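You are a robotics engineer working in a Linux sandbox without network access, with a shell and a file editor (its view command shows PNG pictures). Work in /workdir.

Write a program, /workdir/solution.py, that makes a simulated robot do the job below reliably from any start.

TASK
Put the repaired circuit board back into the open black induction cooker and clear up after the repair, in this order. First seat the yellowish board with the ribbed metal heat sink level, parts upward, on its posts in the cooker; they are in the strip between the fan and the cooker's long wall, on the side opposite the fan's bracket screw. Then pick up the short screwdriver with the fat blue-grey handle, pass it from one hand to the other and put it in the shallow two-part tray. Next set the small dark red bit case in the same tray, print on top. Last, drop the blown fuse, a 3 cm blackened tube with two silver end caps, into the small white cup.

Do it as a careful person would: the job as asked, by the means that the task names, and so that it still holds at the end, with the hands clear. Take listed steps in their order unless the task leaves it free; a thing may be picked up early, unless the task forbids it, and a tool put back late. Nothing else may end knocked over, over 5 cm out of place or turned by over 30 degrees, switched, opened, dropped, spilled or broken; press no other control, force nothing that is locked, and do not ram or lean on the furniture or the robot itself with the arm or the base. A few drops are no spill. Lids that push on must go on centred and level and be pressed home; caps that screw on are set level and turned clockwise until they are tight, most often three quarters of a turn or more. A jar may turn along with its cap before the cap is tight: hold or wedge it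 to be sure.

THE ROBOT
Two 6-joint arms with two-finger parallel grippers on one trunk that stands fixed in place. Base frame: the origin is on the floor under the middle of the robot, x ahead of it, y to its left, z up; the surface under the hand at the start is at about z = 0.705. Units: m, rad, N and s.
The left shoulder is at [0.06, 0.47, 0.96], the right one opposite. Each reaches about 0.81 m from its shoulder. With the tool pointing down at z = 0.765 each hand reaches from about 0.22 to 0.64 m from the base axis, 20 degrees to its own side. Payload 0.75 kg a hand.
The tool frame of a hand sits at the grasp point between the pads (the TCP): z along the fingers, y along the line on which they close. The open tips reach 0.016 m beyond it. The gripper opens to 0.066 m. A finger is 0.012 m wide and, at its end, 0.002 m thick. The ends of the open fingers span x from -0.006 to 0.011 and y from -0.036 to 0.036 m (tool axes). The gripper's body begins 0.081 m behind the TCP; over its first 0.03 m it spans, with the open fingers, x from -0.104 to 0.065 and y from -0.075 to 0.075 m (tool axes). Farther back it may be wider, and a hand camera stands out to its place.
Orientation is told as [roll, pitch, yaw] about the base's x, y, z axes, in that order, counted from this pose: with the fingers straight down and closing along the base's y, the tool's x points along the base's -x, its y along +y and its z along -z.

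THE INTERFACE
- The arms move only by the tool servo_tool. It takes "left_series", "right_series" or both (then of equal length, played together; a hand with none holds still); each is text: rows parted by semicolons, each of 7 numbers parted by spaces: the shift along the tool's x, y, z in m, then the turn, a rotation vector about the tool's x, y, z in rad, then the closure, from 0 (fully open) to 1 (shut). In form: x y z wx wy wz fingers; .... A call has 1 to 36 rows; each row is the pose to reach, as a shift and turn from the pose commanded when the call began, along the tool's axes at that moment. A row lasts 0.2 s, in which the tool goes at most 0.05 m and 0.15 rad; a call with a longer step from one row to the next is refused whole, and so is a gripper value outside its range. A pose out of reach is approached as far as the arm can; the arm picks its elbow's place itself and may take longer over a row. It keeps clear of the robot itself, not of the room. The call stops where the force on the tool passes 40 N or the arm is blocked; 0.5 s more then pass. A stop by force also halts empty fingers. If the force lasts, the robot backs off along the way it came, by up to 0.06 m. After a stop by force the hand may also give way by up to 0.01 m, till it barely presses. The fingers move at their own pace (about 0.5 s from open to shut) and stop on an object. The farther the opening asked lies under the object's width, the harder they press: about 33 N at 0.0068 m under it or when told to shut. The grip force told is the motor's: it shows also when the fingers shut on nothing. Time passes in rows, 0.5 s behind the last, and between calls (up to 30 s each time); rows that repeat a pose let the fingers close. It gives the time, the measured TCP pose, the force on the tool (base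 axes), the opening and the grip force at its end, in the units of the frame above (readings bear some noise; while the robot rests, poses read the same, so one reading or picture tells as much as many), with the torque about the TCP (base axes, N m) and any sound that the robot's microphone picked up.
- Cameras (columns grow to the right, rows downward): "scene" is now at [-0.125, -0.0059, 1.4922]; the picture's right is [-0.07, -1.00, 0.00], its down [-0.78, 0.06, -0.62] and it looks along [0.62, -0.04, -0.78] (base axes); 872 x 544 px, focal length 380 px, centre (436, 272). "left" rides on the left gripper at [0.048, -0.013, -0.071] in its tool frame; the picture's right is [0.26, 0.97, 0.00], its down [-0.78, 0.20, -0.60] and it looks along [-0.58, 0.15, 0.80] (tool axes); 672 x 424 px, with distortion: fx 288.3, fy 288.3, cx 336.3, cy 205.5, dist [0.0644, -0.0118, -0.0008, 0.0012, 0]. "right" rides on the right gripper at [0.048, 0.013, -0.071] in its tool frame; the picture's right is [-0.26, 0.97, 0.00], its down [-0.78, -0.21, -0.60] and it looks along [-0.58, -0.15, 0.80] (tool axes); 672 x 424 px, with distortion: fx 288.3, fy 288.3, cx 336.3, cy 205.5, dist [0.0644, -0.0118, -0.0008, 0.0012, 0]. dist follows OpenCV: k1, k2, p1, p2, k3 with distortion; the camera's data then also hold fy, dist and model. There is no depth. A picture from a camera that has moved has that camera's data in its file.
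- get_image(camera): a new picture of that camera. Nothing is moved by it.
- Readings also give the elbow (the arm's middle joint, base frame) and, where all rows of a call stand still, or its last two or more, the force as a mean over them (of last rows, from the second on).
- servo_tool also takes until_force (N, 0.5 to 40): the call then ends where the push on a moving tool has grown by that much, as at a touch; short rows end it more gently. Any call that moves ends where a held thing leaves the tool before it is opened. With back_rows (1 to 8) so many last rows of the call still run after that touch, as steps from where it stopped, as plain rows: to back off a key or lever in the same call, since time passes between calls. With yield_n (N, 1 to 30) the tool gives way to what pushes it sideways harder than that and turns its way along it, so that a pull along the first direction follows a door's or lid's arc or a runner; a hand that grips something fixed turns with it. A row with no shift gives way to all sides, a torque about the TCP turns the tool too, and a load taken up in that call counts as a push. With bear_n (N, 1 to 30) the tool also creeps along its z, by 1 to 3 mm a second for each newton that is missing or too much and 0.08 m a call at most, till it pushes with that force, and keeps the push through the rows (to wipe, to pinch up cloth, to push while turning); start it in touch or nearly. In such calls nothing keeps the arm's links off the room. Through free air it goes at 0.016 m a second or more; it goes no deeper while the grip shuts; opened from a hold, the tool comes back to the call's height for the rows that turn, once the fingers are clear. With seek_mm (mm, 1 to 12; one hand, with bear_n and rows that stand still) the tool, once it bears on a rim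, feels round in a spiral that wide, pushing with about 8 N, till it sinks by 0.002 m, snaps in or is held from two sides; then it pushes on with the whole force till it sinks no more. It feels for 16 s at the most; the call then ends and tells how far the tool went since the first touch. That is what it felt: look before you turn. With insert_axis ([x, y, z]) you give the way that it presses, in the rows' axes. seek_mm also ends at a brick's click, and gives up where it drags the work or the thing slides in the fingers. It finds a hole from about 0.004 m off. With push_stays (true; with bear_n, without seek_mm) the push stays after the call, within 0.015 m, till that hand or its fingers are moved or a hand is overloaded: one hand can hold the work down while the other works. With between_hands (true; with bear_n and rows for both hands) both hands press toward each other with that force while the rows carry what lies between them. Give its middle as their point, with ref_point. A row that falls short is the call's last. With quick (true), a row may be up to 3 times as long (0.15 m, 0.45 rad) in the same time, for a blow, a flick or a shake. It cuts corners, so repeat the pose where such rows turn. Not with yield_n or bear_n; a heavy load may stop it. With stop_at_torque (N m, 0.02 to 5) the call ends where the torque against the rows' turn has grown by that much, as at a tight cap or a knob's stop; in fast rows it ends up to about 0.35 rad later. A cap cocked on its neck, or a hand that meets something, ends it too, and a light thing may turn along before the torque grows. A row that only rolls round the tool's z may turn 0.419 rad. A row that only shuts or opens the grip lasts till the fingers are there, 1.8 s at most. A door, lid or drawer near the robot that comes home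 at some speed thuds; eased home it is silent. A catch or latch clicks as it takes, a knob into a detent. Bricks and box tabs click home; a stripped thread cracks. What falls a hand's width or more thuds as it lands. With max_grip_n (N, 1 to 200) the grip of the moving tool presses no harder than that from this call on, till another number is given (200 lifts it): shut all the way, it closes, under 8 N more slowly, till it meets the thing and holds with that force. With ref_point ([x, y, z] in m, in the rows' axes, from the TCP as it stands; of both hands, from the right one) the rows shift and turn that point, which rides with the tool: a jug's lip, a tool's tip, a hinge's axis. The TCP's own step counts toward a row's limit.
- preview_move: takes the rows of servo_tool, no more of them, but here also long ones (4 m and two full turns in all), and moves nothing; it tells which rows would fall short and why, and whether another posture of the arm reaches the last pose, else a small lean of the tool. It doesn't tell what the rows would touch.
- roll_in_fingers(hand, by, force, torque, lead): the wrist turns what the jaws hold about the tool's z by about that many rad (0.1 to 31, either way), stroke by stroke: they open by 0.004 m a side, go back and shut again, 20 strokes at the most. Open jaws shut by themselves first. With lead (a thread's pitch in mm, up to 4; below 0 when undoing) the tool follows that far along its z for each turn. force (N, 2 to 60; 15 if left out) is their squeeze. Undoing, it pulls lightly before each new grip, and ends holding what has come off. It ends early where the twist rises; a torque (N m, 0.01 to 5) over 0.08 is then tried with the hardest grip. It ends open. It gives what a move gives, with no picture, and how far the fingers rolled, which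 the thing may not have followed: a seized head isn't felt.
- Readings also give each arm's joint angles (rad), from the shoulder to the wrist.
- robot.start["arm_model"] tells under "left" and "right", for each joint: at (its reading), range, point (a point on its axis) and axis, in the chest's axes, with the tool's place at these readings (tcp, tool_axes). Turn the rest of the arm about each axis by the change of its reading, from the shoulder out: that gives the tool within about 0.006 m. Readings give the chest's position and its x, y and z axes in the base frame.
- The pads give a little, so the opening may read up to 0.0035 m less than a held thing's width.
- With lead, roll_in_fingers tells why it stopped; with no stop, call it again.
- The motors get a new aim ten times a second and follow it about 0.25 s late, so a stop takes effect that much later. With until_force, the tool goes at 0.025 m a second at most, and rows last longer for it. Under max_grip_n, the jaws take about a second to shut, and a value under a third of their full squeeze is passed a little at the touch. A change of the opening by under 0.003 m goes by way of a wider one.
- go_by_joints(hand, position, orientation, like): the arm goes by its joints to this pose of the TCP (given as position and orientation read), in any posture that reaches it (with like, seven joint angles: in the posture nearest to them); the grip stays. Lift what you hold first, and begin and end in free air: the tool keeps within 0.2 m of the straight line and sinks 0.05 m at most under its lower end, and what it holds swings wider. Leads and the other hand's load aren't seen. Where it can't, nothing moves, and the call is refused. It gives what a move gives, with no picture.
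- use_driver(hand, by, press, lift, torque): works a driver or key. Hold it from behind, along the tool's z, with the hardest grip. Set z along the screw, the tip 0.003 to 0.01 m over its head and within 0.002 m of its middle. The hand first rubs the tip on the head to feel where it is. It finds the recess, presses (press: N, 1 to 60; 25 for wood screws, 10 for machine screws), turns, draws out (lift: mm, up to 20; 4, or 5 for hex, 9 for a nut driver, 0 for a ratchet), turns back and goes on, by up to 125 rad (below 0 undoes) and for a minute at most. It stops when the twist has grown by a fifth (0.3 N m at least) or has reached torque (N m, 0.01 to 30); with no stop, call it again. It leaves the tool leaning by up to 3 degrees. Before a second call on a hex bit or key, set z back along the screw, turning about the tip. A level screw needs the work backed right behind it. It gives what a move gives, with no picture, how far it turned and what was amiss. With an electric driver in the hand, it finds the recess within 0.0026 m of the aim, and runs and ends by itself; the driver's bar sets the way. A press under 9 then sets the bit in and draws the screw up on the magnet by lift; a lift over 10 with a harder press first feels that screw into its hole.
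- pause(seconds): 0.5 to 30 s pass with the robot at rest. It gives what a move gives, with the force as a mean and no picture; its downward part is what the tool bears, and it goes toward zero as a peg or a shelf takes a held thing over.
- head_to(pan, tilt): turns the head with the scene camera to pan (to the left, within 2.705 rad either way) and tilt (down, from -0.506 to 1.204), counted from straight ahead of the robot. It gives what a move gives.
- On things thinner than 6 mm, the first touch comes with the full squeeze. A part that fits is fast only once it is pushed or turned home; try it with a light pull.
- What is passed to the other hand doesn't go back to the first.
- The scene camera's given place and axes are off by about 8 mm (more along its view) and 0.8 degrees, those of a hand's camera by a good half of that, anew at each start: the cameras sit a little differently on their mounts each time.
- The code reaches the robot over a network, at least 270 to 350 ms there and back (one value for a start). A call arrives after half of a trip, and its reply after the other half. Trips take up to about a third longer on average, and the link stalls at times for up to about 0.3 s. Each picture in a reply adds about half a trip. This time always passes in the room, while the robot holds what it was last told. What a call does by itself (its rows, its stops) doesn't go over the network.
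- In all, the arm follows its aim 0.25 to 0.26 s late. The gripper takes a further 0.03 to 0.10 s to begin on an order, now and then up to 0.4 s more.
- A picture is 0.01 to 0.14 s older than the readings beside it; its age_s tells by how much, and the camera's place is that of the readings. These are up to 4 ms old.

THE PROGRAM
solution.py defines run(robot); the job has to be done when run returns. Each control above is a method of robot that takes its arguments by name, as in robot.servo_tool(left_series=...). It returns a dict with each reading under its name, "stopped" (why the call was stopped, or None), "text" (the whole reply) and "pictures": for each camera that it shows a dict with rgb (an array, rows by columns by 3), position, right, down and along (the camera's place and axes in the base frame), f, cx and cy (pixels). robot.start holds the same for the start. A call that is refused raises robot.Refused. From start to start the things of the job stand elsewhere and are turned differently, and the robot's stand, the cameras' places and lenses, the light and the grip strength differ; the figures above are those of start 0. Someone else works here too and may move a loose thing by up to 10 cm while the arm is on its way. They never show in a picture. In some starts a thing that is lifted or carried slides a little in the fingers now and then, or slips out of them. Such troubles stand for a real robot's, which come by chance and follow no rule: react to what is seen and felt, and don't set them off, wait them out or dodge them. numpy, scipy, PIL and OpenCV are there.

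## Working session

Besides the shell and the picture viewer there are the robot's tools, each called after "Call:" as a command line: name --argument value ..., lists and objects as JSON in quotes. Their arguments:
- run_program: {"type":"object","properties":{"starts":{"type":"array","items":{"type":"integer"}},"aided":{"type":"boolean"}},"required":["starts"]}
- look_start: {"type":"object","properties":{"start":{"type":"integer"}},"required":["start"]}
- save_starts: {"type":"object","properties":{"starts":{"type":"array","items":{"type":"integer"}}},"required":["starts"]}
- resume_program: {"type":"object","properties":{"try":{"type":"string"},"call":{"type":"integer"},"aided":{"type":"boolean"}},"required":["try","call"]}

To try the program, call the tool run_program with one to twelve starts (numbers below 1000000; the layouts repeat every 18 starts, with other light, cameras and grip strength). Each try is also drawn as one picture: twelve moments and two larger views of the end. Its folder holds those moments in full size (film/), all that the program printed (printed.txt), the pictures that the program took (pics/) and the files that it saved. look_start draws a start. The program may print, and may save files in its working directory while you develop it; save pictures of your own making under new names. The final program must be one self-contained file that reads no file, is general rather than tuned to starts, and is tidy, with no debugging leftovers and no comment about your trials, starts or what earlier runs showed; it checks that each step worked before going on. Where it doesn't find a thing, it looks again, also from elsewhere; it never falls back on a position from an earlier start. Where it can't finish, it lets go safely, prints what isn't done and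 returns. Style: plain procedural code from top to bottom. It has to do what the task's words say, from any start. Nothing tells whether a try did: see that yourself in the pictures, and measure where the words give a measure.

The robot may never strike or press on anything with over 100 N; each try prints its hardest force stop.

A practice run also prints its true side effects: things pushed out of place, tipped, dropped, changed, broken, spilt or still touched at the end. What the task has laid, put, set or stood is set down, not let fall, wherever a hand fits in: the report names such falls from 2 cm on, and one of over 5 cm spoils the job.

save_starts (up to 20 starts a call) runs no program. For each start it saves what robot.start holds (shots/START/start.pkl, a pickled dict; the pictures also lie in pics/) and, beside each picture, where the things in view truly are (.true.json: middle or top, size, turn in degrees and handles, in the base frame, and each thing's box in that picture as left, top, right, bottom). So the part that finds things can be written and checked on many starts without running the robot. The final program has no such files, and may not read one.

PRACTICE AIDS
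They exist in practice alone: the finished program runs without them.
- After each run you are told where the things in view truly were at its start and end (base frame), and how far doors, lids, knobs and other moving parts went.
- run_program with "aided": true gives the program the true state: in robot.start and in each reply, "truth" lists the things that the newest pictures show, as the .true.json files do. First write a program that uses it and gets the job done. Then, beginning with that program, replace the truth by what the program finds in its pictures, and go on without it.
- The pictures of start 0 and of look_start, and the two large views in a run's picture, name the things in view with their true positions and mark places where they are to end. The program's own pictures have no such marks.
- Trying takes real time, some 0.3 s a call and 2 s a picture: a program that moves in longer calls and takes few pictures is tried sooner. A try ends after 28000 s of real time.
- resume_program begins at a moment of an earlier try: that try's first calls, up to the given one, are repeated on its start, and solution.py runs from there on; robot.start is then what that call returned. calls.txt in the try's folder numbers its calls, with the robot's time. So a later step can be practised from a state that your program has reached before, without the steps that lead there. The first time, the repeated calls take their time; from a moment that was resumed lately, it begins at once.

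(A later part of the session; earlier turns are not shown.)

```bash
cd /workdir; cat src/e_look.py src/f_hold.py
```

```text
# ---------------------------------------------------------------- looking for things

LIKELY = 0.3


def find_cooker(job):
    """Draw the hands back from the bench, and find cooker and lamp with the scene camera."""
    for arm in job.arms.values():
        here = where(arm)
        if here[0, 3] > 0.28 and here[2, 3] > 0.93:
            move(job, arm, placed(here, np.array([0.27, here[1, 3], here[2, 3]])), within=0.03)
        park(job, arm)
    for pan, tilt in [(0.0, 0.95), (0.15, 0.85), (-0.15, 1.05)]:
        take_reading(job, job.robot.head_to(pan=pan, tilt=tilt))
        job.scene = take_view(job)
        score, cooker = fits_near(job, COOKER, [job.scene], shift(0.45, 0.05, BOSS_HEIGHT), 0.2, swing=0.7)[0]
        if score > LIKELY:
            job.lamp = fits_near(job, LAMP, [job.scene], shift(0.7, -0.1, LAMP.level), 0.25)[0][1][:3, 3]
            return shift(*cooker[:2, 3], BOSS_HEIGHT) @ turn(z=heading(cooker[:3, 0]))
    raise Trouble("the cooker was not found")


def get_bearings(job):
    """Find the cooker and calibrate both arms on it."""
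    begin_calibration(job, find_cooker(job))
    for arm in job.arms.values():
        views = []
        for pose in survey_poses(job, arm):
            travel(job, arm, pose)
            views.append(take_view(job, arm))
        park(job, arm)
        for least_score in (14, 6):
            marks = sum(calibrate(job, view, least_score) for view in views)
        if marks < 10:
            raise Setback(f"the {arm.name} arm could not be calibrated")
    job.lamp = job.lamp + (job.cooker - job.rough_cooker)[:3, 3]
    return True


def crossing(sightings, level):
    """Where lines of sight (view, pose) meet, drawn weakly toward a height."""
    rows, targets = [[0, 0, 0.05]], [0.05 * level]
    for view, pose in sightings:
        ray = pose[:3, 3] - view.pose[:3, 3]
        across = np.eye(3) - np.outer(ray, ray) / (ray @ ray)
        rows += list(across)
        targets += list(across @ pose[:3, 3])
    return np.linalg.lstsq(rows, targets, rcond=None)[0]


def sight(job, arm, thing, place, yaws):
    """Look at a place from two sides. Returns the thing's pose if it is near there."""
    distance = look_distance(thing) + (0.07 if arm.load else 0)
    first = look_at(job, arm, place, distance, yaws[0])
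    guesses = [pose for score, pose in fits_near(job, thing, [first], shift(*place), 0.12)[:3] if score > LIKELY]
    if not guesses:
        return None
    second = look_at(job, arm, guesses[0][:3, 3], distance, yaws[1], earlier=first)
    job.views, fits = [first, second], []
    for guess in guesses:
        _, again = fits_near(job, thing, [second], guess, 0.03, swing=0.4)[0]
        centre = crossing([(first, guess), (second, again)], place[2])
        if abs(centre[2] - thing.level) < 0.004:
            centre[2] = thing.level
        if TABLE_HEIGHT - 0.003 < centre[2] < thing.level + 0.045:
            fits.append(fits_near(job, thing, job.views, placed(guess, centre), 0.006, swing=0.2)[0])
    score, pose = max(fits, key=lambda fit: fit[0], default=(0, None))
    return pose if score > thing.sure else None


def places_to_look(job, arm, thing):
    """Where the thing may be, likeliest first."""
    if thing.name in job.last_seen:
        last = job.last_seen[thing.name][:3, 3]
        yield from [last + [x, y, 0] for x, y in [(0, 0), (0.07, 0), (0, 0.08), (-0.08, 0), (0, -0.08)]]
    if thing in (TRAY, CASE, CUP):
        plane = shift(job.cooker[0, 3] + 0.06, job.cooker[1, 3] + 0.15 * arm.side, thing.level)
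        yield from [pose[:3, 3] for _, pose in fits_near(job, thing, [job.scene], plane, 0.26)[:3]]
    for x, y in [(0, 0.09), (0.08, 0.09), (-0.06, 0), (0.06, -0.08), (-0.04, 0.28), (0.12, 0.28), (0.2, 0.05)]:
        yield np.r_[carry(job.cooker, [x, y * arm.side, 0])[:2], thing.level]


def find(job, arm, thing):
    """Look for the thing until it is found, the second time from other sides."""
    park(job, other(job, arm))
    if not arm.load and arm.closure:
        set_fingers(job, arm, FULL_OPENING)
    for yaws in ([0.1, -1.3 * arm.side], [-0.8 * arm.side, 0.7 * arm.side]):
        for place in places_to_look(job, arm, thing):
            try:
                pose = sight(job, arm, thing, place, yaws)
            except OutOfReach:
                continue
            if pose is not None:
                job.last_seen[thing.name] = pose
                return pose
    raise Trouble(f"the {thing.name} was not found")


def confirm(job, arm, thing):
    """Look from where the hand is whether the thing is still in its place, and note that place afresh."""
    views, pose = [take_view(job, arm)], job.last_seen[thing.name]
    ground = ground_at(job, thing, pose[:3, 3])
    _, nearby = search(thing, views, pose, 0.005, [0], ground, fine_cell(thing))[0]
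    fits = [judge(thing, views, start, [0.003, 0.003, 0.0001, 0.001, 0.001, 0.02], ground) for start in (pose, nearby)]
    score, pose = max(fits, key=lambda fit: fit[0])
    if score > LIKELY:
        job.last_seen[thing.name] = pose
    return score > LIKELY


# ---------------------------------------------------------------- taking hold and letting go

# What fingers must not land on, as blocks in the frames of cooker, tray and cup.
COOKER_WALLS = [(-143, -138, -186, 186, 4), (138, 143, -186, 186, 4), (-143, 143, -186, -181, 4),
                (-143, 143, 181, 186, 4), (45, 126, -157, 13, 5),
                *[(x - 7, x + 7, y - 7, y + 7, 0) for x, y, _ in MARKS[:7] * 1000]]
WALLS = {TRAY.name: [(-75, 75, -50, -48, 0), (-75, 75, 48, 50, 0),
                     *[(x - 1, x + 1, -50, 50, 0) for x in (-74, 0, 74)]],
         CUP.name: [(-27, 27, -27, 27, 0)]}
# The fingers open by this much more than a thing's width.
SLACK = 0.011


def grip_at(along, depth, lean, yaw=0.0, roll=0.0):
    """A hand pose astride a thing's x axis, with the fingertips so far below that axis."""
    tips = shift(depth * np.tan(lean), 0, -depth)
    return twist([along, 0, 0, roll, 0, 0]) @ turn(z=yaw) @ tips @ DOWN @ turn(y=-lean) @ shift(0, 0, -TIP)


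def grip_width(thing, grip):
    return 0.026 if thing is BOARD else np.ptp(thing.points @ grip[:3, 1])


def over(pose):
    """Where the hand stops to look before it goes down to a pose."""
    return raised(pose @ shift(0.008, 0, -0.04), 0.008)


def workable(job, arm, pose):
    """Whether the hand can come down to this pose from above."""
    return all(feasible(job, arm, each) for each in (pose, raised(pose, 0.03), over(pose)))


def good_grips(job, arm, thing, grips):
    """Those of the grips that suit the arm best and keep the fingers off walls, the very best first."""
    fixtures = [(job.cooker, COOKER_WALLS)] + [(job.last_seen[n], WALLS[n]) for n in WALLS if n in job.last_seen]
    ways = []
    for grip in grips:
        hand = job.last_seen[thing.name] @ grip
        if workable(job, arm, hand):
            fingers = carry(hand, finger_points(grip_width(thing, grip) + SLACK))
            room = min(block_gap(frame, blocks, fingers).min() for frame, blocks in fixtures)
            ways.append((150 * max(0.003 - room, 0) + tilt_of(hand @ DOWN)**2 + strain(arm, hand)
                         + 0.02 * abs(joints_for(arm, hand)[5]), grip))
    if not ways:
        raise OutOfReach(f"the {arm.name} hand cannot reach the {thing.name}")
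    ways.sort(key=lambda way: way[0])
    return [grip for cost, grip in ways if cost < ways[0][0] + 0.3]


def take_hold(job, arm, thing, grip, resting):
    """Shut the fingers on a thing. Resting is a pose of the hand in which it could be set down."""
    set_fingers(job, arm, 0, force=18 if thing is FUSE else 200)
    width = grip_width(thing, grip)
    least = max(width - 0.007, 0.0018)
    if not least < arm.opening < width + 0.004:
        raise Setback(f"the {arm.name} hand missed the {thing.name}")
    unroll = turn(x=np.arctan(grip[2, 1] / grip[1, 1])) if thing is SCREWDRIVER else np.eye(4)
    arm.load = Record(thing=thing, pose=inv(grip) @ unroll, least_opening=least, resting=resting)


def pick(job, arm, thing, grip):
    """Take hold of a thing, by a grip given in its frame, after a last look from above it."""
    travel(job, arm, over(job.last_seen[thing.name] @ grip), within=0.005)
    if not confirm(job, arm, thing):
        raise Setback(f"the {thing.name} is no longer where it was")
    goal = job.last_seen[thing.name] @ grip
    set_fingers(job, arm, grip_width(thing, grip) + SLACK)
    move(job, arm, raised(goal, 0.03), within=0.003, pace=0.012)
    move(job, arm, raised(goal, 0.011), within=0.0013, pace=0.008)
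    touch_down(job, arm, goal)
    shortfall = where(arm)[2, 3] - goal[2, 3]
    if shortfall > 0.0015:
        touch_down(job, arm, raised(goal, -min(shortfall, 0.003)))
    miss = step_to(goal, where(arm))[:3] * [1, 0, 1]
    take_hold(job, arm, thing, grip @ shift(*miss), where(arm))


def carry_to(job, arm, pose, **options):
    """Bring the held thing to a pose."""
    move(job, arm, pose @ inv(arm.load.pose), **options)


def lift(job, arm, gap):
    """Go straight up until fingers and load are so far over the bench."""
    height = next((h for h in np.arange(0.005, 0.1, 0.005) if tip_gap(job, arm, raised(where(arm), h)) > gap), 0.1)
    move(job, arm, raised(where(arm), height), within=0.008, pace=0.01)


def let_go(job, arm):
    """Open the fingers a little and draw them back."""
    if arm.load:
        job.last_seen[arm.load.thing.name] = where(arm) @ arm.load.pose
    arm.load = None
    set_fingers(job, arm, arm.opening + 0.008)
    move(job, arm, where(arm) @ shift(0, 0, -0.03), pace=0.008)
    lift(job, arm, 0.03)


def set_down(job, arm, goal):
    """Lower the hand from over the goal until its load rests, and let go."""
    move(job, arm, raised(goal, 0.028), within=0.002, pace=0.012)
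    move(job, arm, raised(goal, 0.006), within=0.0015, pace=0.008)
    touch_down(job, arm, raised(goal, -0.0015))
    let_go(job, arm)


def put_back(job, arm):
    travel(job, arm, over(arm.load.resting), within=0.006)
    set_down(job, arm, raised(arm.load.resting, 0.003))


# ---------------------------------------------------------------- room in the tray

CELL = 0.001
TRAY_FLOOR = -0.019
CASE_GRIPS = [shift(0, 0, -0.008) @ grip_at(0, 0.005 * (1 - lean), lean, yaw)
              for lean in np.arange(5) * 0.12 for yaw in (0, np.pi)]


def clutter(views, plane, half, background):
    """Which cells round a pose's origin differ from the colour that most background cells have."""
    grid = plane_grid(plane, half, CELL)
    odd, shown = np.zeros((2, *grid.shape[:2]))
    for view in views:
        seen, picture = visible(view, grid), tones(sample(view.image, project(view, grid)))
        if (seen & background).any():
            change = picture - np.median(picture[seen & background], axis=0)
            odd += seen & ((change[..., 0] < -0.85) | (change[..., 1] < -0.4) | (change[..., 2] > 0.7))
            shown += seen
    return odd > 0.4 * np.maximum(shown, 1)


def room_map(free):
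    """For each cell the distance to the nearest one that is not free; negative inside those."""
    inside, outside = [cv2.distanceTransform(np.uint8(cells), cv2.DIST_L2, 5) for cells in (free, ~free)]
    return (inside - outside) * CELL


def room_at(room, points):
    cells = np.clip(np.round(points[..., :2] / CELL).astype(int) + len(room) // 2, 0, len(room) - 1)
    return room[cells[..., 1], cells[..., 0]]


def survey_tray(job, arm):
    """Find the tray, and map the room between its walls and beside what lies in or over it."""
    tray = find(job, arm, TRAY)
    x, y, _ = np.moveaxis(abs(plane_grid(np.eye(4), 0.11, CELL)), 2, 0)
    inside = (0.0015 < x) & (x < 0.0725) & (y < 0.0475)
    taken = clutter(job.views, tray @ shift(0, 0, -0.003), 0.11, inside) & inside
    taken = cv2.morphologyEx(np.uint8(taken), cv2.MORPH_OPEN, np.ones((2, 2))) > 0
    job.tray_room = room_map(inside), room_map(~taken)


def tray_way(job, arm, thing, grips, side):
    """The best way to lay a thing in one part of the tray: its merit, its pose in the tray's frame, the grip."""
    def merits(spots, points):
        points = spots[:, None] + points
        beside = np.minimum(room_at(others, points).min(1), 0.006)
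        return np.minimum(room_at(walls, points).min(1), 0.006), beside - 0.009 * (beside < 0)

    tray, (walls, others) = job.last_seen[TRAY.name], job.tray_room
    fingers = finger_points(np.ptp(thing.points[:, 1]) + 0.004)
    filled = np.concatenate([thing.points * [share, 1, 0] for share in np.linspace(0, 1, 9)])
    footprint = np.unique(np.round(filled / 0.002), axis=0) * 0.002
    spots = box(side * np.arange(17, 58, 2), np.arange(-24, 25, 2), [0])
    rolls = np.arange(-4, 5) * 0.15 if thing is SCREWDRIVER else [0]
    ways = []
    for yaw in np.arange(36) * np.pi / 18:
        body = np.array(merits(spots, carry(turn(z=yaw), footprint)))
        best = [k for k in np.argsort(-2 * body[0] - body[1] - room_at(walls, spots) / 50)[:80] if body[0, k] > 0]
        for grip, roll, pitch in product(grips, rolls, [0, 0.15, -0.15]) if best else ():
            pose = turn(z=yaw) @ turn(y=pitch) @ turn(x=roll)
            ends = carry(pose @ grip, fingers)
            height = TRAY_FLOOR - min(carry(pose, thing.points)[:, 2].min(), ends[:, 2].min() - 0.001)
            from_walls, from_others = np.minimum(body[:, best], merits(spots[best], ends[ends[:, 2] + height < 0.004]))
            merit = 2 * from_walls + 4 * np.minimum(from_walls - 0.003, 0) + from_others
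            merit -= 0.012 * tilt_of(pose @ grip @ DOWN)**2 + 0.008 * roll**2
            pose = shift(*spots[best][merit.argmax(), :2], height) @ pose
            gap = min(lamp_gap(job, raised(tray @ pose @ grip, 0.04)), 0.045)
            ways.append((merit.max() + 0.06 * gap - 0.03 * abs(pitch), pose, grip))
    ways.sort(key=lambda way: -way[0])
    return next((way for way in ways if workable(job, arm, tray @ way[1] @ way[2])), (-1, None, None))


def tray_place(job, arm, thing, grips):
    """Where in the tray to lay a thing, and by which grip; the screwdriver leaves a part for the case."""
    ways = []
    for side in (1, -1):
        merit, place, grip = tray_way(job, arm, thing, grips, side)
        if thing is SCREWDRIVER:
            merit += 1.5 * max(tray_way(job, arm, CASE, CASE_GRIPS[:6], -side)[0], -0.1)
        ways.append((merit, place, grip))
    _, place, grip = max(ways, key=lambda way: way[0])
    if place is None:
        raise OutOfReach(f"the {arm.name} hand cannot reach the tray")
    return place, grip


def lay_in_tray(job, arm):
    """Set the held thing down in the tray, which is sought again if it has been moved."""
    place, grip = tray_place(job, arm, arm.load.thing, [inv(arm.load.pose)])
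    travel(job, arm, over(job.last_seen[TRAY.name] @ place @ grip), within=0.006)
    if confirm(job, arm, TRAY):
        set_down(job, arm, job.last_seen[TRAY.name] @ place @ grip)
    else:
        survey_tray(job, arm)


def rests_in_tray(job, thing):
    """Whether the thing, as last seen, lies flat on the tray's floor."""
    pose = job.last_seen[thing.name]
    if not in_tray(job, pose[:3, 3]):
        return False
    x, y, z = carry(inv(job.last_seen[TRAY.name]) @ pose, thing.points).T
    return abs(x).max() < 0.077 and abs(y).max() < 0.052 and (z.max() + z.min()) / 2 < -0.0035
```

```bash
cd /workdir; cat src/g_steps.py src/h_run.py; for f in dev/hook.py dev/full.py dev/fault.py dev/mk.sh dev/t8.py dev/rep.py; do echo "#### $f"; cat $f; done
```

```text
# ---------------------------------------------------------------- the steps
# A step returns True once it sees its thing in place. Otherwise it has one go at it, from where things stand.

# The board on its posts, in the cooker's frame, with the heat sink toward the fan's end.
SEAT = shift(0.0855, -0.072, -0.0184) @ turn(z=-np.pi / 2)


def board_grip(job, pose, seat):
    """An arm and a grip on the middle capacitor that serve both where the board is and on its posts."""
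    ways = []
    for lean, arm in product(np.arange(0.1, 0.8, 0.05), job.arms.values()):
        grip = shift(0.0276, -0.017, 0.012 + 0.005 * lean) @ grip_at(0, 0, lean, np.pi / 2)
        if workable(job, arm, pose @ grip) and workable(job, arm, seat @ grip):
            ways.append((lean + strain(arm, pose @ grip) + strain(arm, seat @ grip), arm, grip))
    if not ways:
        raise OutOfReach("the board is out of reach")
    return min(ways, key=lambda way: way[0])[1:]


def feel_board(job, arm):
    """Measure how the board lies in the hand, where it may have slid down or tipped."""
    take_reading(job, job.robot.pause(seconds=0.5))
    check_loads(job)
    views, hand, fits = [take_view(job, arm, of_load=True)], where(arm), []
    for sink, tip in product([0, 0.005], [0, -0.14, 0.14]):
        start = raised(hand @ turn(y=tip), -sink) @ arm.load.pose
        score, pose = judge(BOARD, views, start, [0.001, 0.003, 0.003, 0.01 + abs(tip) / 2, 0.015, 0.015], DARK)
        fits.append((score - 4 * sink - 0.8 * abs(step_to(hand @ arm.load.pose, pose)[3]), pose))
    score, pose = max(fits, key=lambda fit: fit[0])
    if score > LIKELY:
        arm.load.pose = inv(hand) @ pose


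def seat_board(job):
    arm = job.board_arm
    if not arm.load:
        pose = find(job, arm, BOARD)
        if not sum(calibrate(job, view) for view in job.views):
            get_bearings(job)
            pose = find(job, arm, BOARD)
        job.seated = (abs(step_to(job.cooker @ SEAT, pose)) < [0.005, 0.005, 0.003, 0.04, 0.025, 0.05]).all()
        if job.seated:
            return True
        arm, grip = board_grip(job, pose, job.cooker @ SEAT)
        job.board_arm = arm
        park(job, other(job, arm))
        pick(job, arm, BOARD, grip)
    seat, pose = job.cooker @ SEAT, where(arm) @ arm.load.pose
    carry_to(job, arm, raised(pose, max(seat[2, 3] + 0.05 - pose[2, 3], 0.01)), pace=0.01)
    for height, within in [(0.05, 0.003), (0.036, 0.0015), (0.02, 0.0012), (0.006, 0.0012)]:
        carry_to(job, arm, raised(seat, height), within=within, pace=0.008)
        feel_board(job, arm)
    touch_down(job, arm, raised(seat, -0.002) @ inv(arm.load.pose))
    let_go(job, arm)
    return False


def screwdriver_grips(along, yaws):
    return [grip_at(along, 0.0075 - 0.008 * abs(roll), lean, yaw, roll)
            for lean, yaw, roll in product([0, 0.15, 0.3, 0.45], yaws, np.arange(-3, 4) * 0.15)]


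def pick_screwdriver(job, arm, grips):
    """At the cooker's end wall a cable may lie over its butt, so there it is first drawn forward."""
    pick(job, arm, SCREWDRIVER, good_grips(job, arm, SCREWDRIVER, grips)[0])
    butt = where(arm) @ arm.load.pose @ shift(-0.044, 0, 0)
    if 0.155 < carry(inv(job.cooker), butt[:3, 3])[1] < 0.19:
        for ahead in (0.004, 0.024):
            carry_to(job, arm, butt @ turn(y=-0.2) @ shift(0.044 + ahead, 0, 0), pace=0.006)
    lift(job, arm, 0.025)


def handover_pose(job, grip):
    """Where the screwdriver is passed on: the left hand's pose, and the right one's for this grip."""
    left, right = job.arms["left"], job.arms["right"]
    for z, yaw, x in product([0.81, 0.825, 0.85], [0.15, 0.35, -0.05, 0.55], [0.37, 0.33, 0.41]):
        pose = shift(x, 0.02, z) @ turn(z=yaw)
        giver, taker = pose @ turn(x=-1.15) @ inv(left.load.pose), pose @ turn(x=1.15) @ grip
        if all(feasible(job, arm, hand @ shift(0, 0, -back), margin=0.03)
               for arm, hand in ((left, giver), (right, taker)) for back in (0, 0.08)):
            return giver, taker
    raise OutOfReach("the hands cannot meet")


def hand_over(job, place, grip):
    """Pass the screwdriver to the right hand, which takes it by this grip to lay it at this place in the tray."""
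    left, right = job.arms["left"], job.arms["right"]
    giver, taker = handover_pose(job, grip)
    set_fingers(job, right, 0.045)
    travel(job, right, taker @ shift(0, 0, -0.09))
    travel(job, left, giver, within=0.004)
    taker = where(left) @ left.load.pose @ turn(x=2.3) @ grip
    try:
        move(job, right, taker @ shift(0, 0, -0.04), within=0.004, pace=0.012)
        move(job, right, taker, within=0.0015, pace=0.01)
        take_hold(job, right, SCREWDRIVER, grip, job.last_seen[TRAY.name] @ place @ grip)
    except Setback:
        set_fingers(job, right, 0.045)
        move(job, right, taker @ shift(0, 0, -0.09), within=0.02)
        if left.load:
            put_back(job, left)
        raise
    job.passed, left.load = True, None
    set_fingers(job, left, 0.036)
    move(job, left, where(left) @ shift(0, 0, -0.09), within=0.02, pace=0.015)


def stow_screwdriver(job):
    left, right = job.arms["left"], job.arms["right"]
    if not job.passed:
        if not left.load:
            survey_tray(job, right)
            job.plan = tray_place(job, right, SCREWDRIVER, [grip_at(-0.023, 0.009, 0.15 * k) for k in range(4)])
            find(job, left, SCREWDRIVER)
            pick_screwdriver(job, left, screwdriver_grips(0.006, [0]))
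        hand_over(job, *job.plan)
    elif not right.load:
        find(job, right, SCREWDRIVER)
        if rests_in_tray(job, SCREWDRIVER):
            return True
        survey_tray(job, right)
        pick_screwdriver(job, right, screwdriver_grips(-0.018, [0, np.pi]))
    lay_in_tray(job, right)
    return False


def shows_print(job):
    """Whether the last views of the case show pale letters along the middle of its top."""
    points = carry(job.last_seen[CASE.name], box(np.arange(-15, 15, 0.5), np.arange(-4, 4, 0.5), [0]))
    for view in job.views:
        greens = sample(np.log(view.image[..., 1] + 18), project(view, points)[None])[0][visible(view, points)]
        if len(greens) > 300 and np.percentile(greens, 90) - np.percentile(greens, 25) > 0.25:
            return True
    return False


def stow_case(job):
    arm = job.arms["right"]
    if not arm.load:
        find(job, arm, CASE)
        if rests_in_tray(job, CASE):
            if not shows_print(job):
                raise Trouble("the case lies in the tray, but its print does not show")
            return True
        survey_tray(job, arm)
        _, grip = tray_place(job, arm, CASE, good_grips(job, arm, CASE, CASE_GRIPS))
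        pick(job, arm, CASE, grip)
        lift(job, arm, 0.014)
    lay_in_tray(job, arm)
    return False


def cup_pose(job, arm):
    """A hand pose that holds the fuse level with the cup's rim, with fuse and fingers both clear of it."""
    middle, ways = job.last_seen[CUP.name][:3, 3], []
    for yaw, forward, sideways in product(np.arange(-6, 3) * 0.3, np.arange(9) * 0.1, [0, 0.15, 0.3]):
        axes = hand_axes(yaw * arm.side, forward, sideways * arm.side)
        pose = placed(axes, middle - carry(axes, arm.load.pose[:3, 3]) * [0.4, 0.4, 1])
        if workable(job, arm, pose):
            ways.append((forward**2 + 2 * sideways**2 + strain(arm, raised(pose, 0.03)) + 0.03 * abs(yaw + 1)
                         + 20 * max(0.035 - hand_gap(job, pose), 0), pose))
    if not ways:
        raise OutOfReach("the cup is out of reach")
    return min(ways, key=lambda way: way[0])[1]


def shows_contents(view, cup):
    """Whether a view shows sharp edges on the middle of the cup's floor, which has only soft shadows when empty."""
    mouth = plane_grid(shift(*cup), 0.03, CELL / 2)
    floor = mouth + (mouth - view.pose[:3, 3]) * 0.047 / (view.pose[2, 3] - cup[2])
    seen = (norm(mouth - cup, axis=2) < 0.024) & (norm((floor - cup)[..., :2], axis=2) < 0.016) & visible(view, mouth)
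    shades = np.log(sample(view.image, project(view, mouth)).mean(2) + 18)
    edges = abs(cv2.GaussianBlur(shades, (0, 0), 1) - cv2.GaussianBlur(shades, (0, 0), 2))
    return (edges[seen] > 0.033).sum() > 20


def fuse_in_cup(job, arm):
    """Look for the fuse on the cup's floor in the last views, and if need be from straight above."""
    cup = job.last_seen[CUP.name][:3, 3]
    return (any(shows_contents(view, cup) for view in job.views)
            or shows_contents(look_at(job, arm, cup, 0.17, -2.6 * arm.side, steep=True), cup))


def bin_fuse(job):
    arm = job.arms["left"]
    if not arm.load:
        find(job, arm, CUP)
        if FUSE.name in job.last_seen and fuse_in_cup(job, arm):
            return True
        slope = find(job, arm, FUSE)[2, 0]
        along = 0.006 * np.sign(slope) if abs(slope) > 0.12 else 0
        grips = [grip_at(along, 0.004, lean, yaw, roll)
                 for lean, yaw, roll in product(np.arange(-2, 4) * 0.15, [0, np.pi], [0, -0.25, 0.25])]
        pick(job, arm, FUSE, good_grips(job, arm, FUSE, grips)[0])
        lift(job, arm, 0.018)
    travel(job, arm, over(cup_pose(job, arm)), within=0.006)
    if confirm(job, arm, CUP):
        goal = cup_pose(job, arm)
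        move(job, arm, raised(goal, 0.022), within=0.004, pace=0.012)
        move(job, arm, goal, within=0.004, pace=0.008)
        let_go(job, arm)
    else:
        find(job, arm, CUP)
    return False


# ---------------------------------------------------------------- the job

STEPS = [(seat_board, "seating the board"), (stow_screwdriver, "passing the screwdriver into the tray"),
         (stow_case, "setting the bit case in the tray"), (bin_fuse, "dropping the fuse into the cup")]


def draw_back(job):
    """Take empty hands away from whatever they were at."""
    for arm in job.arms.values():
        if not arm.load and tip_gap(job, arm, where(arm)) < 0.015:
            let_go(job, arm)


def clear_hands(job):
    """Set down what the hands still hold, and take them away from the bench."""
    draw_back(job)
    for arm in job.arms.values():
        if arm.load:
            put_back(job, arm)
        park(job, arm)
    return True


def see_through(job, step, name):
    """Repeat a step until it finds its work done. Returns whether it did."""
    reason = "it did not come right in eight goes"
    for _ in range(8):
        try:
            draw_back(job)
            if step(job):
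                return True
        except Setback as setback:
            print(f"Another go at {name}: {setback}.")
        except (Trouble, job.robot.Refused) as trouble:
            reason = trouble
            break
    print(f"Not done: {name}, because {reason}.")
    return False


def run(robot):
    job = set_up(robot)
    job.board_arm = job.arms["right"]
    if see_through(job, get_bearings, "getting the bearings"):
        for step, name in STEPS:
            if not see_through(job, step, name):
                see_through(job, clear_hands, "letting go")
    else:
        print("Not done:", ", ".join(name for _, name in STEPS) + ".")
    see_through(job, clear_hands, "clearing the hands")
#### dev/hook.py


# ======================= dev hooks
import pickle as _pk, time as _time
DEV = Record(views=[], moves=[], truth={}, job=None, notes=[], calls=0, reads=[], t=0, was={}, inhand={})
_print, _out = print, open('dev.txt', 'w')
def print(*a): _print(*a, file=_out, flush=True)
_take_reading = take_reading
def take_reading(job, r):
    _take_reading(job, r); DEV.t = r['time']
    DEV.reads.append((r['time'], len(DEV.views), {h: (a.q.copy(), r[h + '_ft_force'], r[h + '_wrist_torque'], r[h + '_opening'], r[h + '_grasp_force']) for h, a in job.arms.items()}, r['stopped']))
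    for line in r['text'].split('\n'):
        if any(w in line.lower() for w in ('sound', 'heard', 'thud', 'click')): print('  SOUND t%.0f' % DEV.t, line[:120])
def watch(job, v):
    held = {NAMES[n][0]: h for h, (n, p) in v.held.items()}
    for n, t in v.truth.items():
        if 'centre' not in t or n in ('stiff wire offcut', 'capacitor', 'relay', 'long bolt', 'bridge rectifier', 'power transistor', 'ceramic terminal'): continue
        c = np.array(t['centre']); w = DEV.was.get(n)
        if n in held:
            a = job.arms[held[n]]; P = job.cooker @ inv(true_cooker()) @ shift(*c); name = a.load.thing.name
            mine = where(a) @ a.load.pose @ shift(0, 0, -NAMES[name][1])
            print('  held', held[n][0], name, 'v%d' % v.n, 'true-mine (tool) %.1f %.1f %.1f' % tuple((P - mine)[:3, 3] @ where(a)[:3, :3] * 1e3), 'yaw %.0f/%.0f tilt %.0f/%.0f' % (t['yaw'], np.degrees(heading(mine[:3, 0])), t['tilt'], np.degrees(tilt_of(mine))))
            DEV.was[n] = None; continue
        if w is not None and (norm(c - w[0]) > 0.0035 or abs((t.get('yaw', 0) - w[1] + 180) % 360 - 180) > 6) and 'lead' not in n and 'cord' not in n:
            print('  MOVED', n, 'v%d-%d' % (w[2], v.n), (c - w[0]).round(3), 'yaw %.0f' % (t.get('yaw', 0) - w[1]), 'tilt', t.get('tilt'))
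        DEV.was[n] = (c, t.get('yaw', 0), v.n)
def _truth(r):
    for t in (r.get('truth') or []): DEV.truth[t['name']] = t
_take_view, _follow, _set_up = take_view, follow, set_up
def set_up(robot):
    DEV.job = _set_up(robot); _truth(robot.start)
    get = robot.get_image
    def get_image(**k):
        r = get(**k); _truth(r); DEV.now = {t['name']: t for t in (r.get('truth') or [])}; return r
    try: robot.get_image = get_image
    except Exception as e: print('no hook', e)
    return DEV.job
def take_view(job, arm=None, of_load=False):
    v = _take_view(job, arm, of_load); v.load_solids = v.loads; v.t = DEV.t; v.n = len(DEV.views); v.truth = dict(getattr(DEV, 'now', {}))
    v.held = {h: (a.load.thing.name, a.load.pose.copy()) for h, a in job.arms.items() if a.load}; v.errors = {h: a.error.copy() for h, a in job.arms.items()}; v.cooker = job.cooker
    v.state = {h: (a.q.copy(), a.opening) for h, a in job.arms.items()}
    v.jpg = cv2.imencode('.jpg', np.uint8(v.image)[:, :, ::-1], [cv2.IMWRITE_JPEG_QUALITY, 98, cv2.IMWRITE_JPEG_SAMPLING_FACTOR, cv2.IMWRITE_JPEG_SAMPLING_FACTOR_444])[1]
    DEV.views.append(v)
    try: watch(job, v)
    except Exception as e: print('watch failed', repr(e))
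    return v
def follow(job, arm, path, free=True):
    q = arm.q.copy(); s = _follow(job, arm, path, free)
    DEV.moves.append((arm.name, len(path), q, path[-1], arm.q.copy(), joint_angles(arm, arm.command), arm.sag.copy(), s, len(DEV.views)))
    if s: print('stop: v%d' % len(DEV.views), s[:110], arm.q.round(2))
    return s
def keep():
    vs = [{k: (x.name if k == 'arm' and x else x) for k, x in vars(v).items() if k not in ('image', 'hands')} for v in DEV.views]
    j = DEV.job
    for a in j.arms.values(): a.load = None
    _pk.dump(dict(views=vs, moves=DEV.moves, reads=DEV.reads, truth=DEV.truth, arms=j.arms, cooker=j.cooker, lamp=j.lamp, notes=DEV.notes, last=j.last_seen, true=true_cooker()), open('log.pkl', 'wb'))
NAMES = {'board': ('cooker circuit board', -0.0117), 'screwdriver': ('stubby screwdriver', 0), 'fuse': ('blackened fuse', 0), 'bit case': ('dark red bit case', 0.008), 'tray': ('sorting tray', 0.011), 'cup': ('parts washing cup', 0.025)}
def true_cooker():
    T = DEV.truth
    if not hasattr(DEV, 'ck'):
        for n, off in [('fan bracket screw', (0.081, 0.061)), ('cooker fan rotor', (0.017, 0.068)), ('induction cooker base', (0, 0)), ('cooker circuit board', (-0.048, 0.113)), ('lamp shade', (-0.207, 0.326)), ('parts washing cup', (-0.19, -0.1))]:
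            if n in T:
                c = np.array(T[n]['centre'][:2]) + off
                DEV.ck = shift(0.4026 + round((c[0] - 0.4) / 0.05) * 0.05, 0.084 + round((c[1] - 0.084) / 0.05) * 0.05, 0.735) @ turn(z=np.radians(2)); break
        else: return DEV.job.cooker
    return DEV.ck
def versus(thing, pose):
    n, dz = NAMES[thing.name]; t = getattr(DEV, 'now', {}).get(n)
    if not t or pose is None: return '[?]'
    P = DEV.job.cooker @ inv(true_cooker()) @ shift(*t['centre']) @ turn(z=np.radians(t['yaw'])) @ shift(0, 0, dz)
    s = 360 / thing.symmetry if thing.symmetry else 1e-9
    return '[%.1f %.1f %.1f %.0f t%d]' % (*((pose - P)[:3, 3] * 1e3), (np.degrees(heading(pose[:3, 0]) - heading(P[:3, 0])) + s / 2) % s - s / 2, t['tilt'])
def mm(six): return '(%.1f %.1f %.1f|%.1f %.1f %.1f)' % (*(six[:3] * 1e3), *np.degrees(six[3:]))
_fits_near = fits_near
def fits_near(job, thing, views, plane, reach, swing=np.pi):
    F = _fits_near(job, thing, views, plane, reach, swing)
    DEV.notes.append(('fit', thing.name, [v.n for v in views], plane, reach, F, [v.pose for v in views]))
    if thing.name in NAMES and getattr(DEV, 'loud', 0): print(' fit', thing.name, [v.n for v in views], *['%.2f' % f[0] for f in F[:2]], versus(thing, F[0][1]))
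    return F
#### dev/full.py
_run, _see, _take_hold, _tray_place, _confirm, _judge, _calibrate, _feel, _contents, _find_cooker = run, see_through, take_hold, tray_place, confirm, judge, calibrate, feel_board, shows_contents, find_cooker
T0 = _time.time()
def see_through(job, step, name):
    print('== %s v%d t%.0f real %.0fs cpu %.0f' % (step.__name__, len(DEV.views), DEV.t, _time.time() - T0, _time.process_time()))
    ok = _see(job, step, name)
    if not ok: _print('NOT DONE', name)
    return ok
def take_hold(job, arm, thing, grip, resting):
    try: _take_hold(job, arm, thing, grip, resting)
    finally: print(' hold', arm.name[0], thing.name, 'v%d open %.1f lean %.2f' % (len(DEV.views), arm.opening * 1e3, tilt_of(where(arm) @ DOWN)))
def tray_place(job, arm, thing, grips):
    W = _tray_place(job, arm, thing, grips); p, g = W; DEV.notes.append(('place', thing.name, job.tray_room, p, g, len(DEV.views)))
    print(' place', thing.name, '%.0f %.0f %.0f yaw %.0f roll %.2f pitch %.2f lean %.2f' % (*p[:3, 3] * 1e3, np.degrees(heading(p[:3, 0])), np.arcsin(p[2, 1]), np.arcsin(p[2, 0]), tilt_of(g @ DOWN))); return W
def judge(*a):
    r = _judge(*a); DEV.scores = getattr(DEV, 'scores', [])[-8:] + [r[0]]; return r
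def confirm(job, arm, thing):
    before = job.last_seen[thing.name]; ok = _confirm(job, arm, thing); now = job.last_seen[thing.name]
    print(' confirm', thing.name, 'v%d %.2f' % (len(DEV.views) - 1, max(DEV.scores[-2:])), versus(thing, before), '->', versus(thing, now), '' if ok else 'FAILED'); return ok
def calibrate(job, view, least_score=6):
    n = _calibrate(job, view, least_score); DEV.marks = getattr(DEV, 'marks', []) + [n]; return n
def feel_board(job, arm):
    before = arm.load.pose; _feel(job, arm)
    print(' feel v%d %.2f' % (len(DEV.views) - 1, max(DEV.scores[-6:])), mm(step_to(before, arm.load.pose)))
def shows_contents(view, cup):
    r = _contents(view, cup); print(' contents v%d' % view.n, r); return r
def find_cooker(job):
    c = _find_cooker(job); t = true_cooker()
    print(' cooker', mm(step_to(t, c)), 'lamp', ((job.lamp - t[:3, 3] - [0.2024, -0.305, 0.266]) * 1e3).round()); return c
def run(robot):
    DEV.loud = 1
    try: _run(robot); take_view(DEV.job)
    except Exception:
        import traceback; print(traceback.format_exc()); _print('CRASH', traceback.format_exc()[-300:])
    finally: keep(); print('marks', ''.join(map(str, getattr(DEV, 'marks', []))), 't%.0f real %.0fs cpu %.0f' % (DEV.t, _time.time() - T0, _time.process_time()))
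#### dev/fault.py
# ---- fault injection
F = Record(rng=None, slip={}, fake={}, rows={})
_run2, _send, _find, _lay = run, send, find, lay_in_tray
def run(robot):
    F.rng = np.random.default_rng(int(abs(robot.start['left_position'][0]) * 1e4 + abs(robot.start['right_position'][1]) * 1e8) + SEED)
    spans = {('board', ''): (12, 45), ('screwdriver', 'left'): (30, 75), ('screwdriver', 'right'): (2, 30), ('bit case', ''): (6, 28), ('fuse', ''): (6, 28)}
    for k, (a, b) in spans.items():
        if F.rng.random() < P_SLIP[k[0]]: F.slip[k] = F.rng.integers(a, b)
    for n in ('board', 'screwdriver', 'bit case', 'fuse', 'cup', 'tray'):
        if F.rng.random() < P_FAKE:
            a = F.rng.uniform(0, 6.3); F.fake[n] = F.rng.uniform(0.01, 0.1) * np.array([np.cos(a), np.sin(a), 0])
    print('faults', {k[0][:3] + k[1][:1]: int(v) for k, v in F.slip.items()}, {k: (v[:2] * 1e3).round().tolist() for k, v in F.fake.items()})
    _run2(robot)
def send(job, arm, poses, **options):
    if arm.load and not options:
        n = arm.load.thing.name; k = (n, arm.name if n == 'screwdriver' else '')
        if k in F.slip:
            if len(poses) > F.slip[k]:
                i = F.slip.pop(k); _send(job, arm, poses[:i + 1]); c = arm.closure
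                print('SLIP', k, 'v%d' % len(DEV.views), (where(arm) @ arm.load.pose)[:3, 3].round(3))
                arm.closure = float(np.clip(1 - (arm.opening + 0.007) / FULL_OPENING, 0, 1)); _send(job, arm, [arm.command] * 3)
                arm.closure = c; _send(job, arm, [arm.command] * 6); return 'still held'
            F.slip[k] -= len(poses)
    return _send(job, arm, poses, **options)
def fake(job, n):
    if n in F.fake: job.last_seen[n] = shift(*F.fake.pop(n)) @ job.last_seen[n]; print('FAKE', n, 'v%d' % len(DEV.views))
def find(job, arm, thing):
    _find(job, arm, thing)
    if thing is not TRAY: fake(job, thing.name)
    return job.last_seen[thing.name]
def lay_in_tray(job, arm):
    if arm.load.thing is CASE or F.rng.random() < 0.5: fake(job, 'tray')
    _lay(job, arm)
#### dev/mk.sh
#!/bin/bash
cd /workdir; cat src/[a-y]_*.py dev/hook.py $1 > solution.py; python -c "import ast;ast.parse(open('/workdir/solution.py').read())"
#### dev/t8.py
exec(open('/workdir/dev/ld.py').read())
for run in sys.argv[1:]:
    job,V,d=load(run); est=job.lamp.copy(); true=(job.cooker@inv(d['true'])@shift(*(d['true'][:3,3]+[0.2024,-0.305,0.266])))[:3,3]
    out=[]
    for t,k,A,st in d['reads']:
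        arm=job.arms['right']; q=A['right'][0]; P=true_pose(arm,q); job.lamp=true
        elbow=shift(*arm.shoulder)@turn(z=q[0])@turn(y=q[1])@shift(*UPPER_ARM); wrist=P[:3,3]-HAND*P[:3,2]
        pts=carry(inv(shift(*true)@SHADE_TILT),np.linspace(elbow[:3,3],wrist,12)); g=np.hypot(np.maximum(norm(pts[:,:2],axis=1)-0.095,0),np.minimum(pts[:,2],0)).min()
        out.append((lamp_gap(job,P),g,t,k,P[:3,3].round(2),wrist.round(2)))
    print(run,'est-true',((est-true)*1e3).round(),'hand',[('%.0f'%(o[0]*1e3),o[3],o[4],o[5]) for o in sorted(out,key=lambda o:o[0])[:2]],'forearm',[('%.0f'%(o[1]*1e3),o[3]) for o in sorted(out,key=lambda o:o[1])[:2]])
    S=[(v.n,n,v.truth[n].get('centre'),v.truth[n].get('value',v.truth[n].get('yaw'))) for v in V for n in v.truth if 'lamp' in n and 'switch' not in n]
    if run.endswith('163'): print(S, V[0].truth.get('lamp shade'))
#### dev/rep.py
"""short report of dev.txt: only what is unusual"""
import sys,glob,re,os
for d in sorted(glob.glob('/workdir/runs/%s_*'%sys.argv[1])):
    s=int(d.split('start')[1]); print('###',s,'L%d'%(s%18), open(d+'/printed.txt').read()[:300].replace('\n',' | ') if os.path.exists(d+'/printed.txt') else '')
    if not os.path.exists(d+'/dev.txt'): continue
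    o=[]; last=None
    for l in open(d+'/dev.txt'):
        l=l.rstrip(); m=re.match(r' fit (.*) \[(\d+), (\d+)\] ([\d.]+).*(\[.*\])',l)
        if m:
            sc=float(m[4]); key=m[2]
            if key!=last or sc>0.4: o.append('%s%s:%.0f'%(m[1][:2],'' if key!=last else '+',sc*100))
            last=key; continue
        if l.startswith(' fit') or l.startswith(' cooker') or l.startswith(' place'): continue
        if l.startswith('=='): o.append('|'); continue
        m=re.match(r' confirm (.*) v(\d+) ([\d.]+)',l)
        if m: o.append('c%.0f%s'%(float(m[3])*100,'FAIL@'+m[2] if 'FAILED' in l else '')); continue
        m=re.match(r' hold (.) .* v(\d+) open ([\d.]+)',l)
        if m: o.append('H%s%s'%(m[1],m[3])); continue
        m=re.match(r'  held . (.*) v(\d+) true-mine \(tool\) (\S+) (\S+) (\S+)',l)
        if m:
            if max(abs(float(x)) for x in m.groups()[2:])>3.5: o.append('(held@%s %s %s %s)'%m.groups()[1:])
            continue
        m=re.match(r' feel v(\d+) ([\d.]+) \((\S+) (\S+) (\S+)\|(\S+)',l)
        if m:
            if max(abs(float(x)) for x in m.groups()[2:])>2.5 or float(m[2])<0.42: o.append('(feel@%s %s: %s %s %s|%s)'%m.groups())
            continue
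        if l.startswith(' contents'): o.append('in' if 'True' in l else 'empty'); continue
        if l.startswith('marks'): o.append(l[l.index(' t'):].split(' real')[0]); continue
        o.append('\n   !'+l.strip()[:150]+'\n  ')
    print('  ',' '.join(o))
```

```bash
cd /workdir; ls runs | tail -30; ls runs/015_*163; ls runs/015_*163/film; cat runs/015_*163/calls.txt | head -5; python dev/t8.py $(ls -d runs/015_*163)
```

```text
011_start114
011_start116
011_start119
011_start125
012_start108
012_start112
012_start114
012_start116
012_start119
012_start125
013_start130
013_start134
013_start144
013_start150
014_start119
014_start145
014_start146
014_start147
014_start149
014_start151
014_start154
014_start161
015_start162
015_start163
015_start164
015_start166
015_start168
015_start170
015_start171
015_start175
calls.txt
dev.txt
film
film.png
log.pkl
pics
printed.txt
solution.py
00_0s.png
01_21s.png
02_62s.png
03_107s.png
04_146s.png
05_193s.png
06_256s.png
07_326s.png
08_411s.png
09_527s.png
10_672s.png
11_752s.png
1 1.6 s servo_tool
2 3.7 s servo_tool
3 6.8 s servo_tool
4 8.3 s head_to
5 8.6 s get_imageTraceback (most recent call last):
  File "/workdir/dev/t8.py", line 3, in <module>
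    job,V,d=load(run); est=job.lamp.copy(); true=(job.cooker@inv(d['true'])@shift(*(d['true'][:3,3]+[0.2024,-0.305,0.266])))[:3,3]
            ~~~~^^^^^
  File "<string>", line 5, in load
IndexError: list index out of range
```

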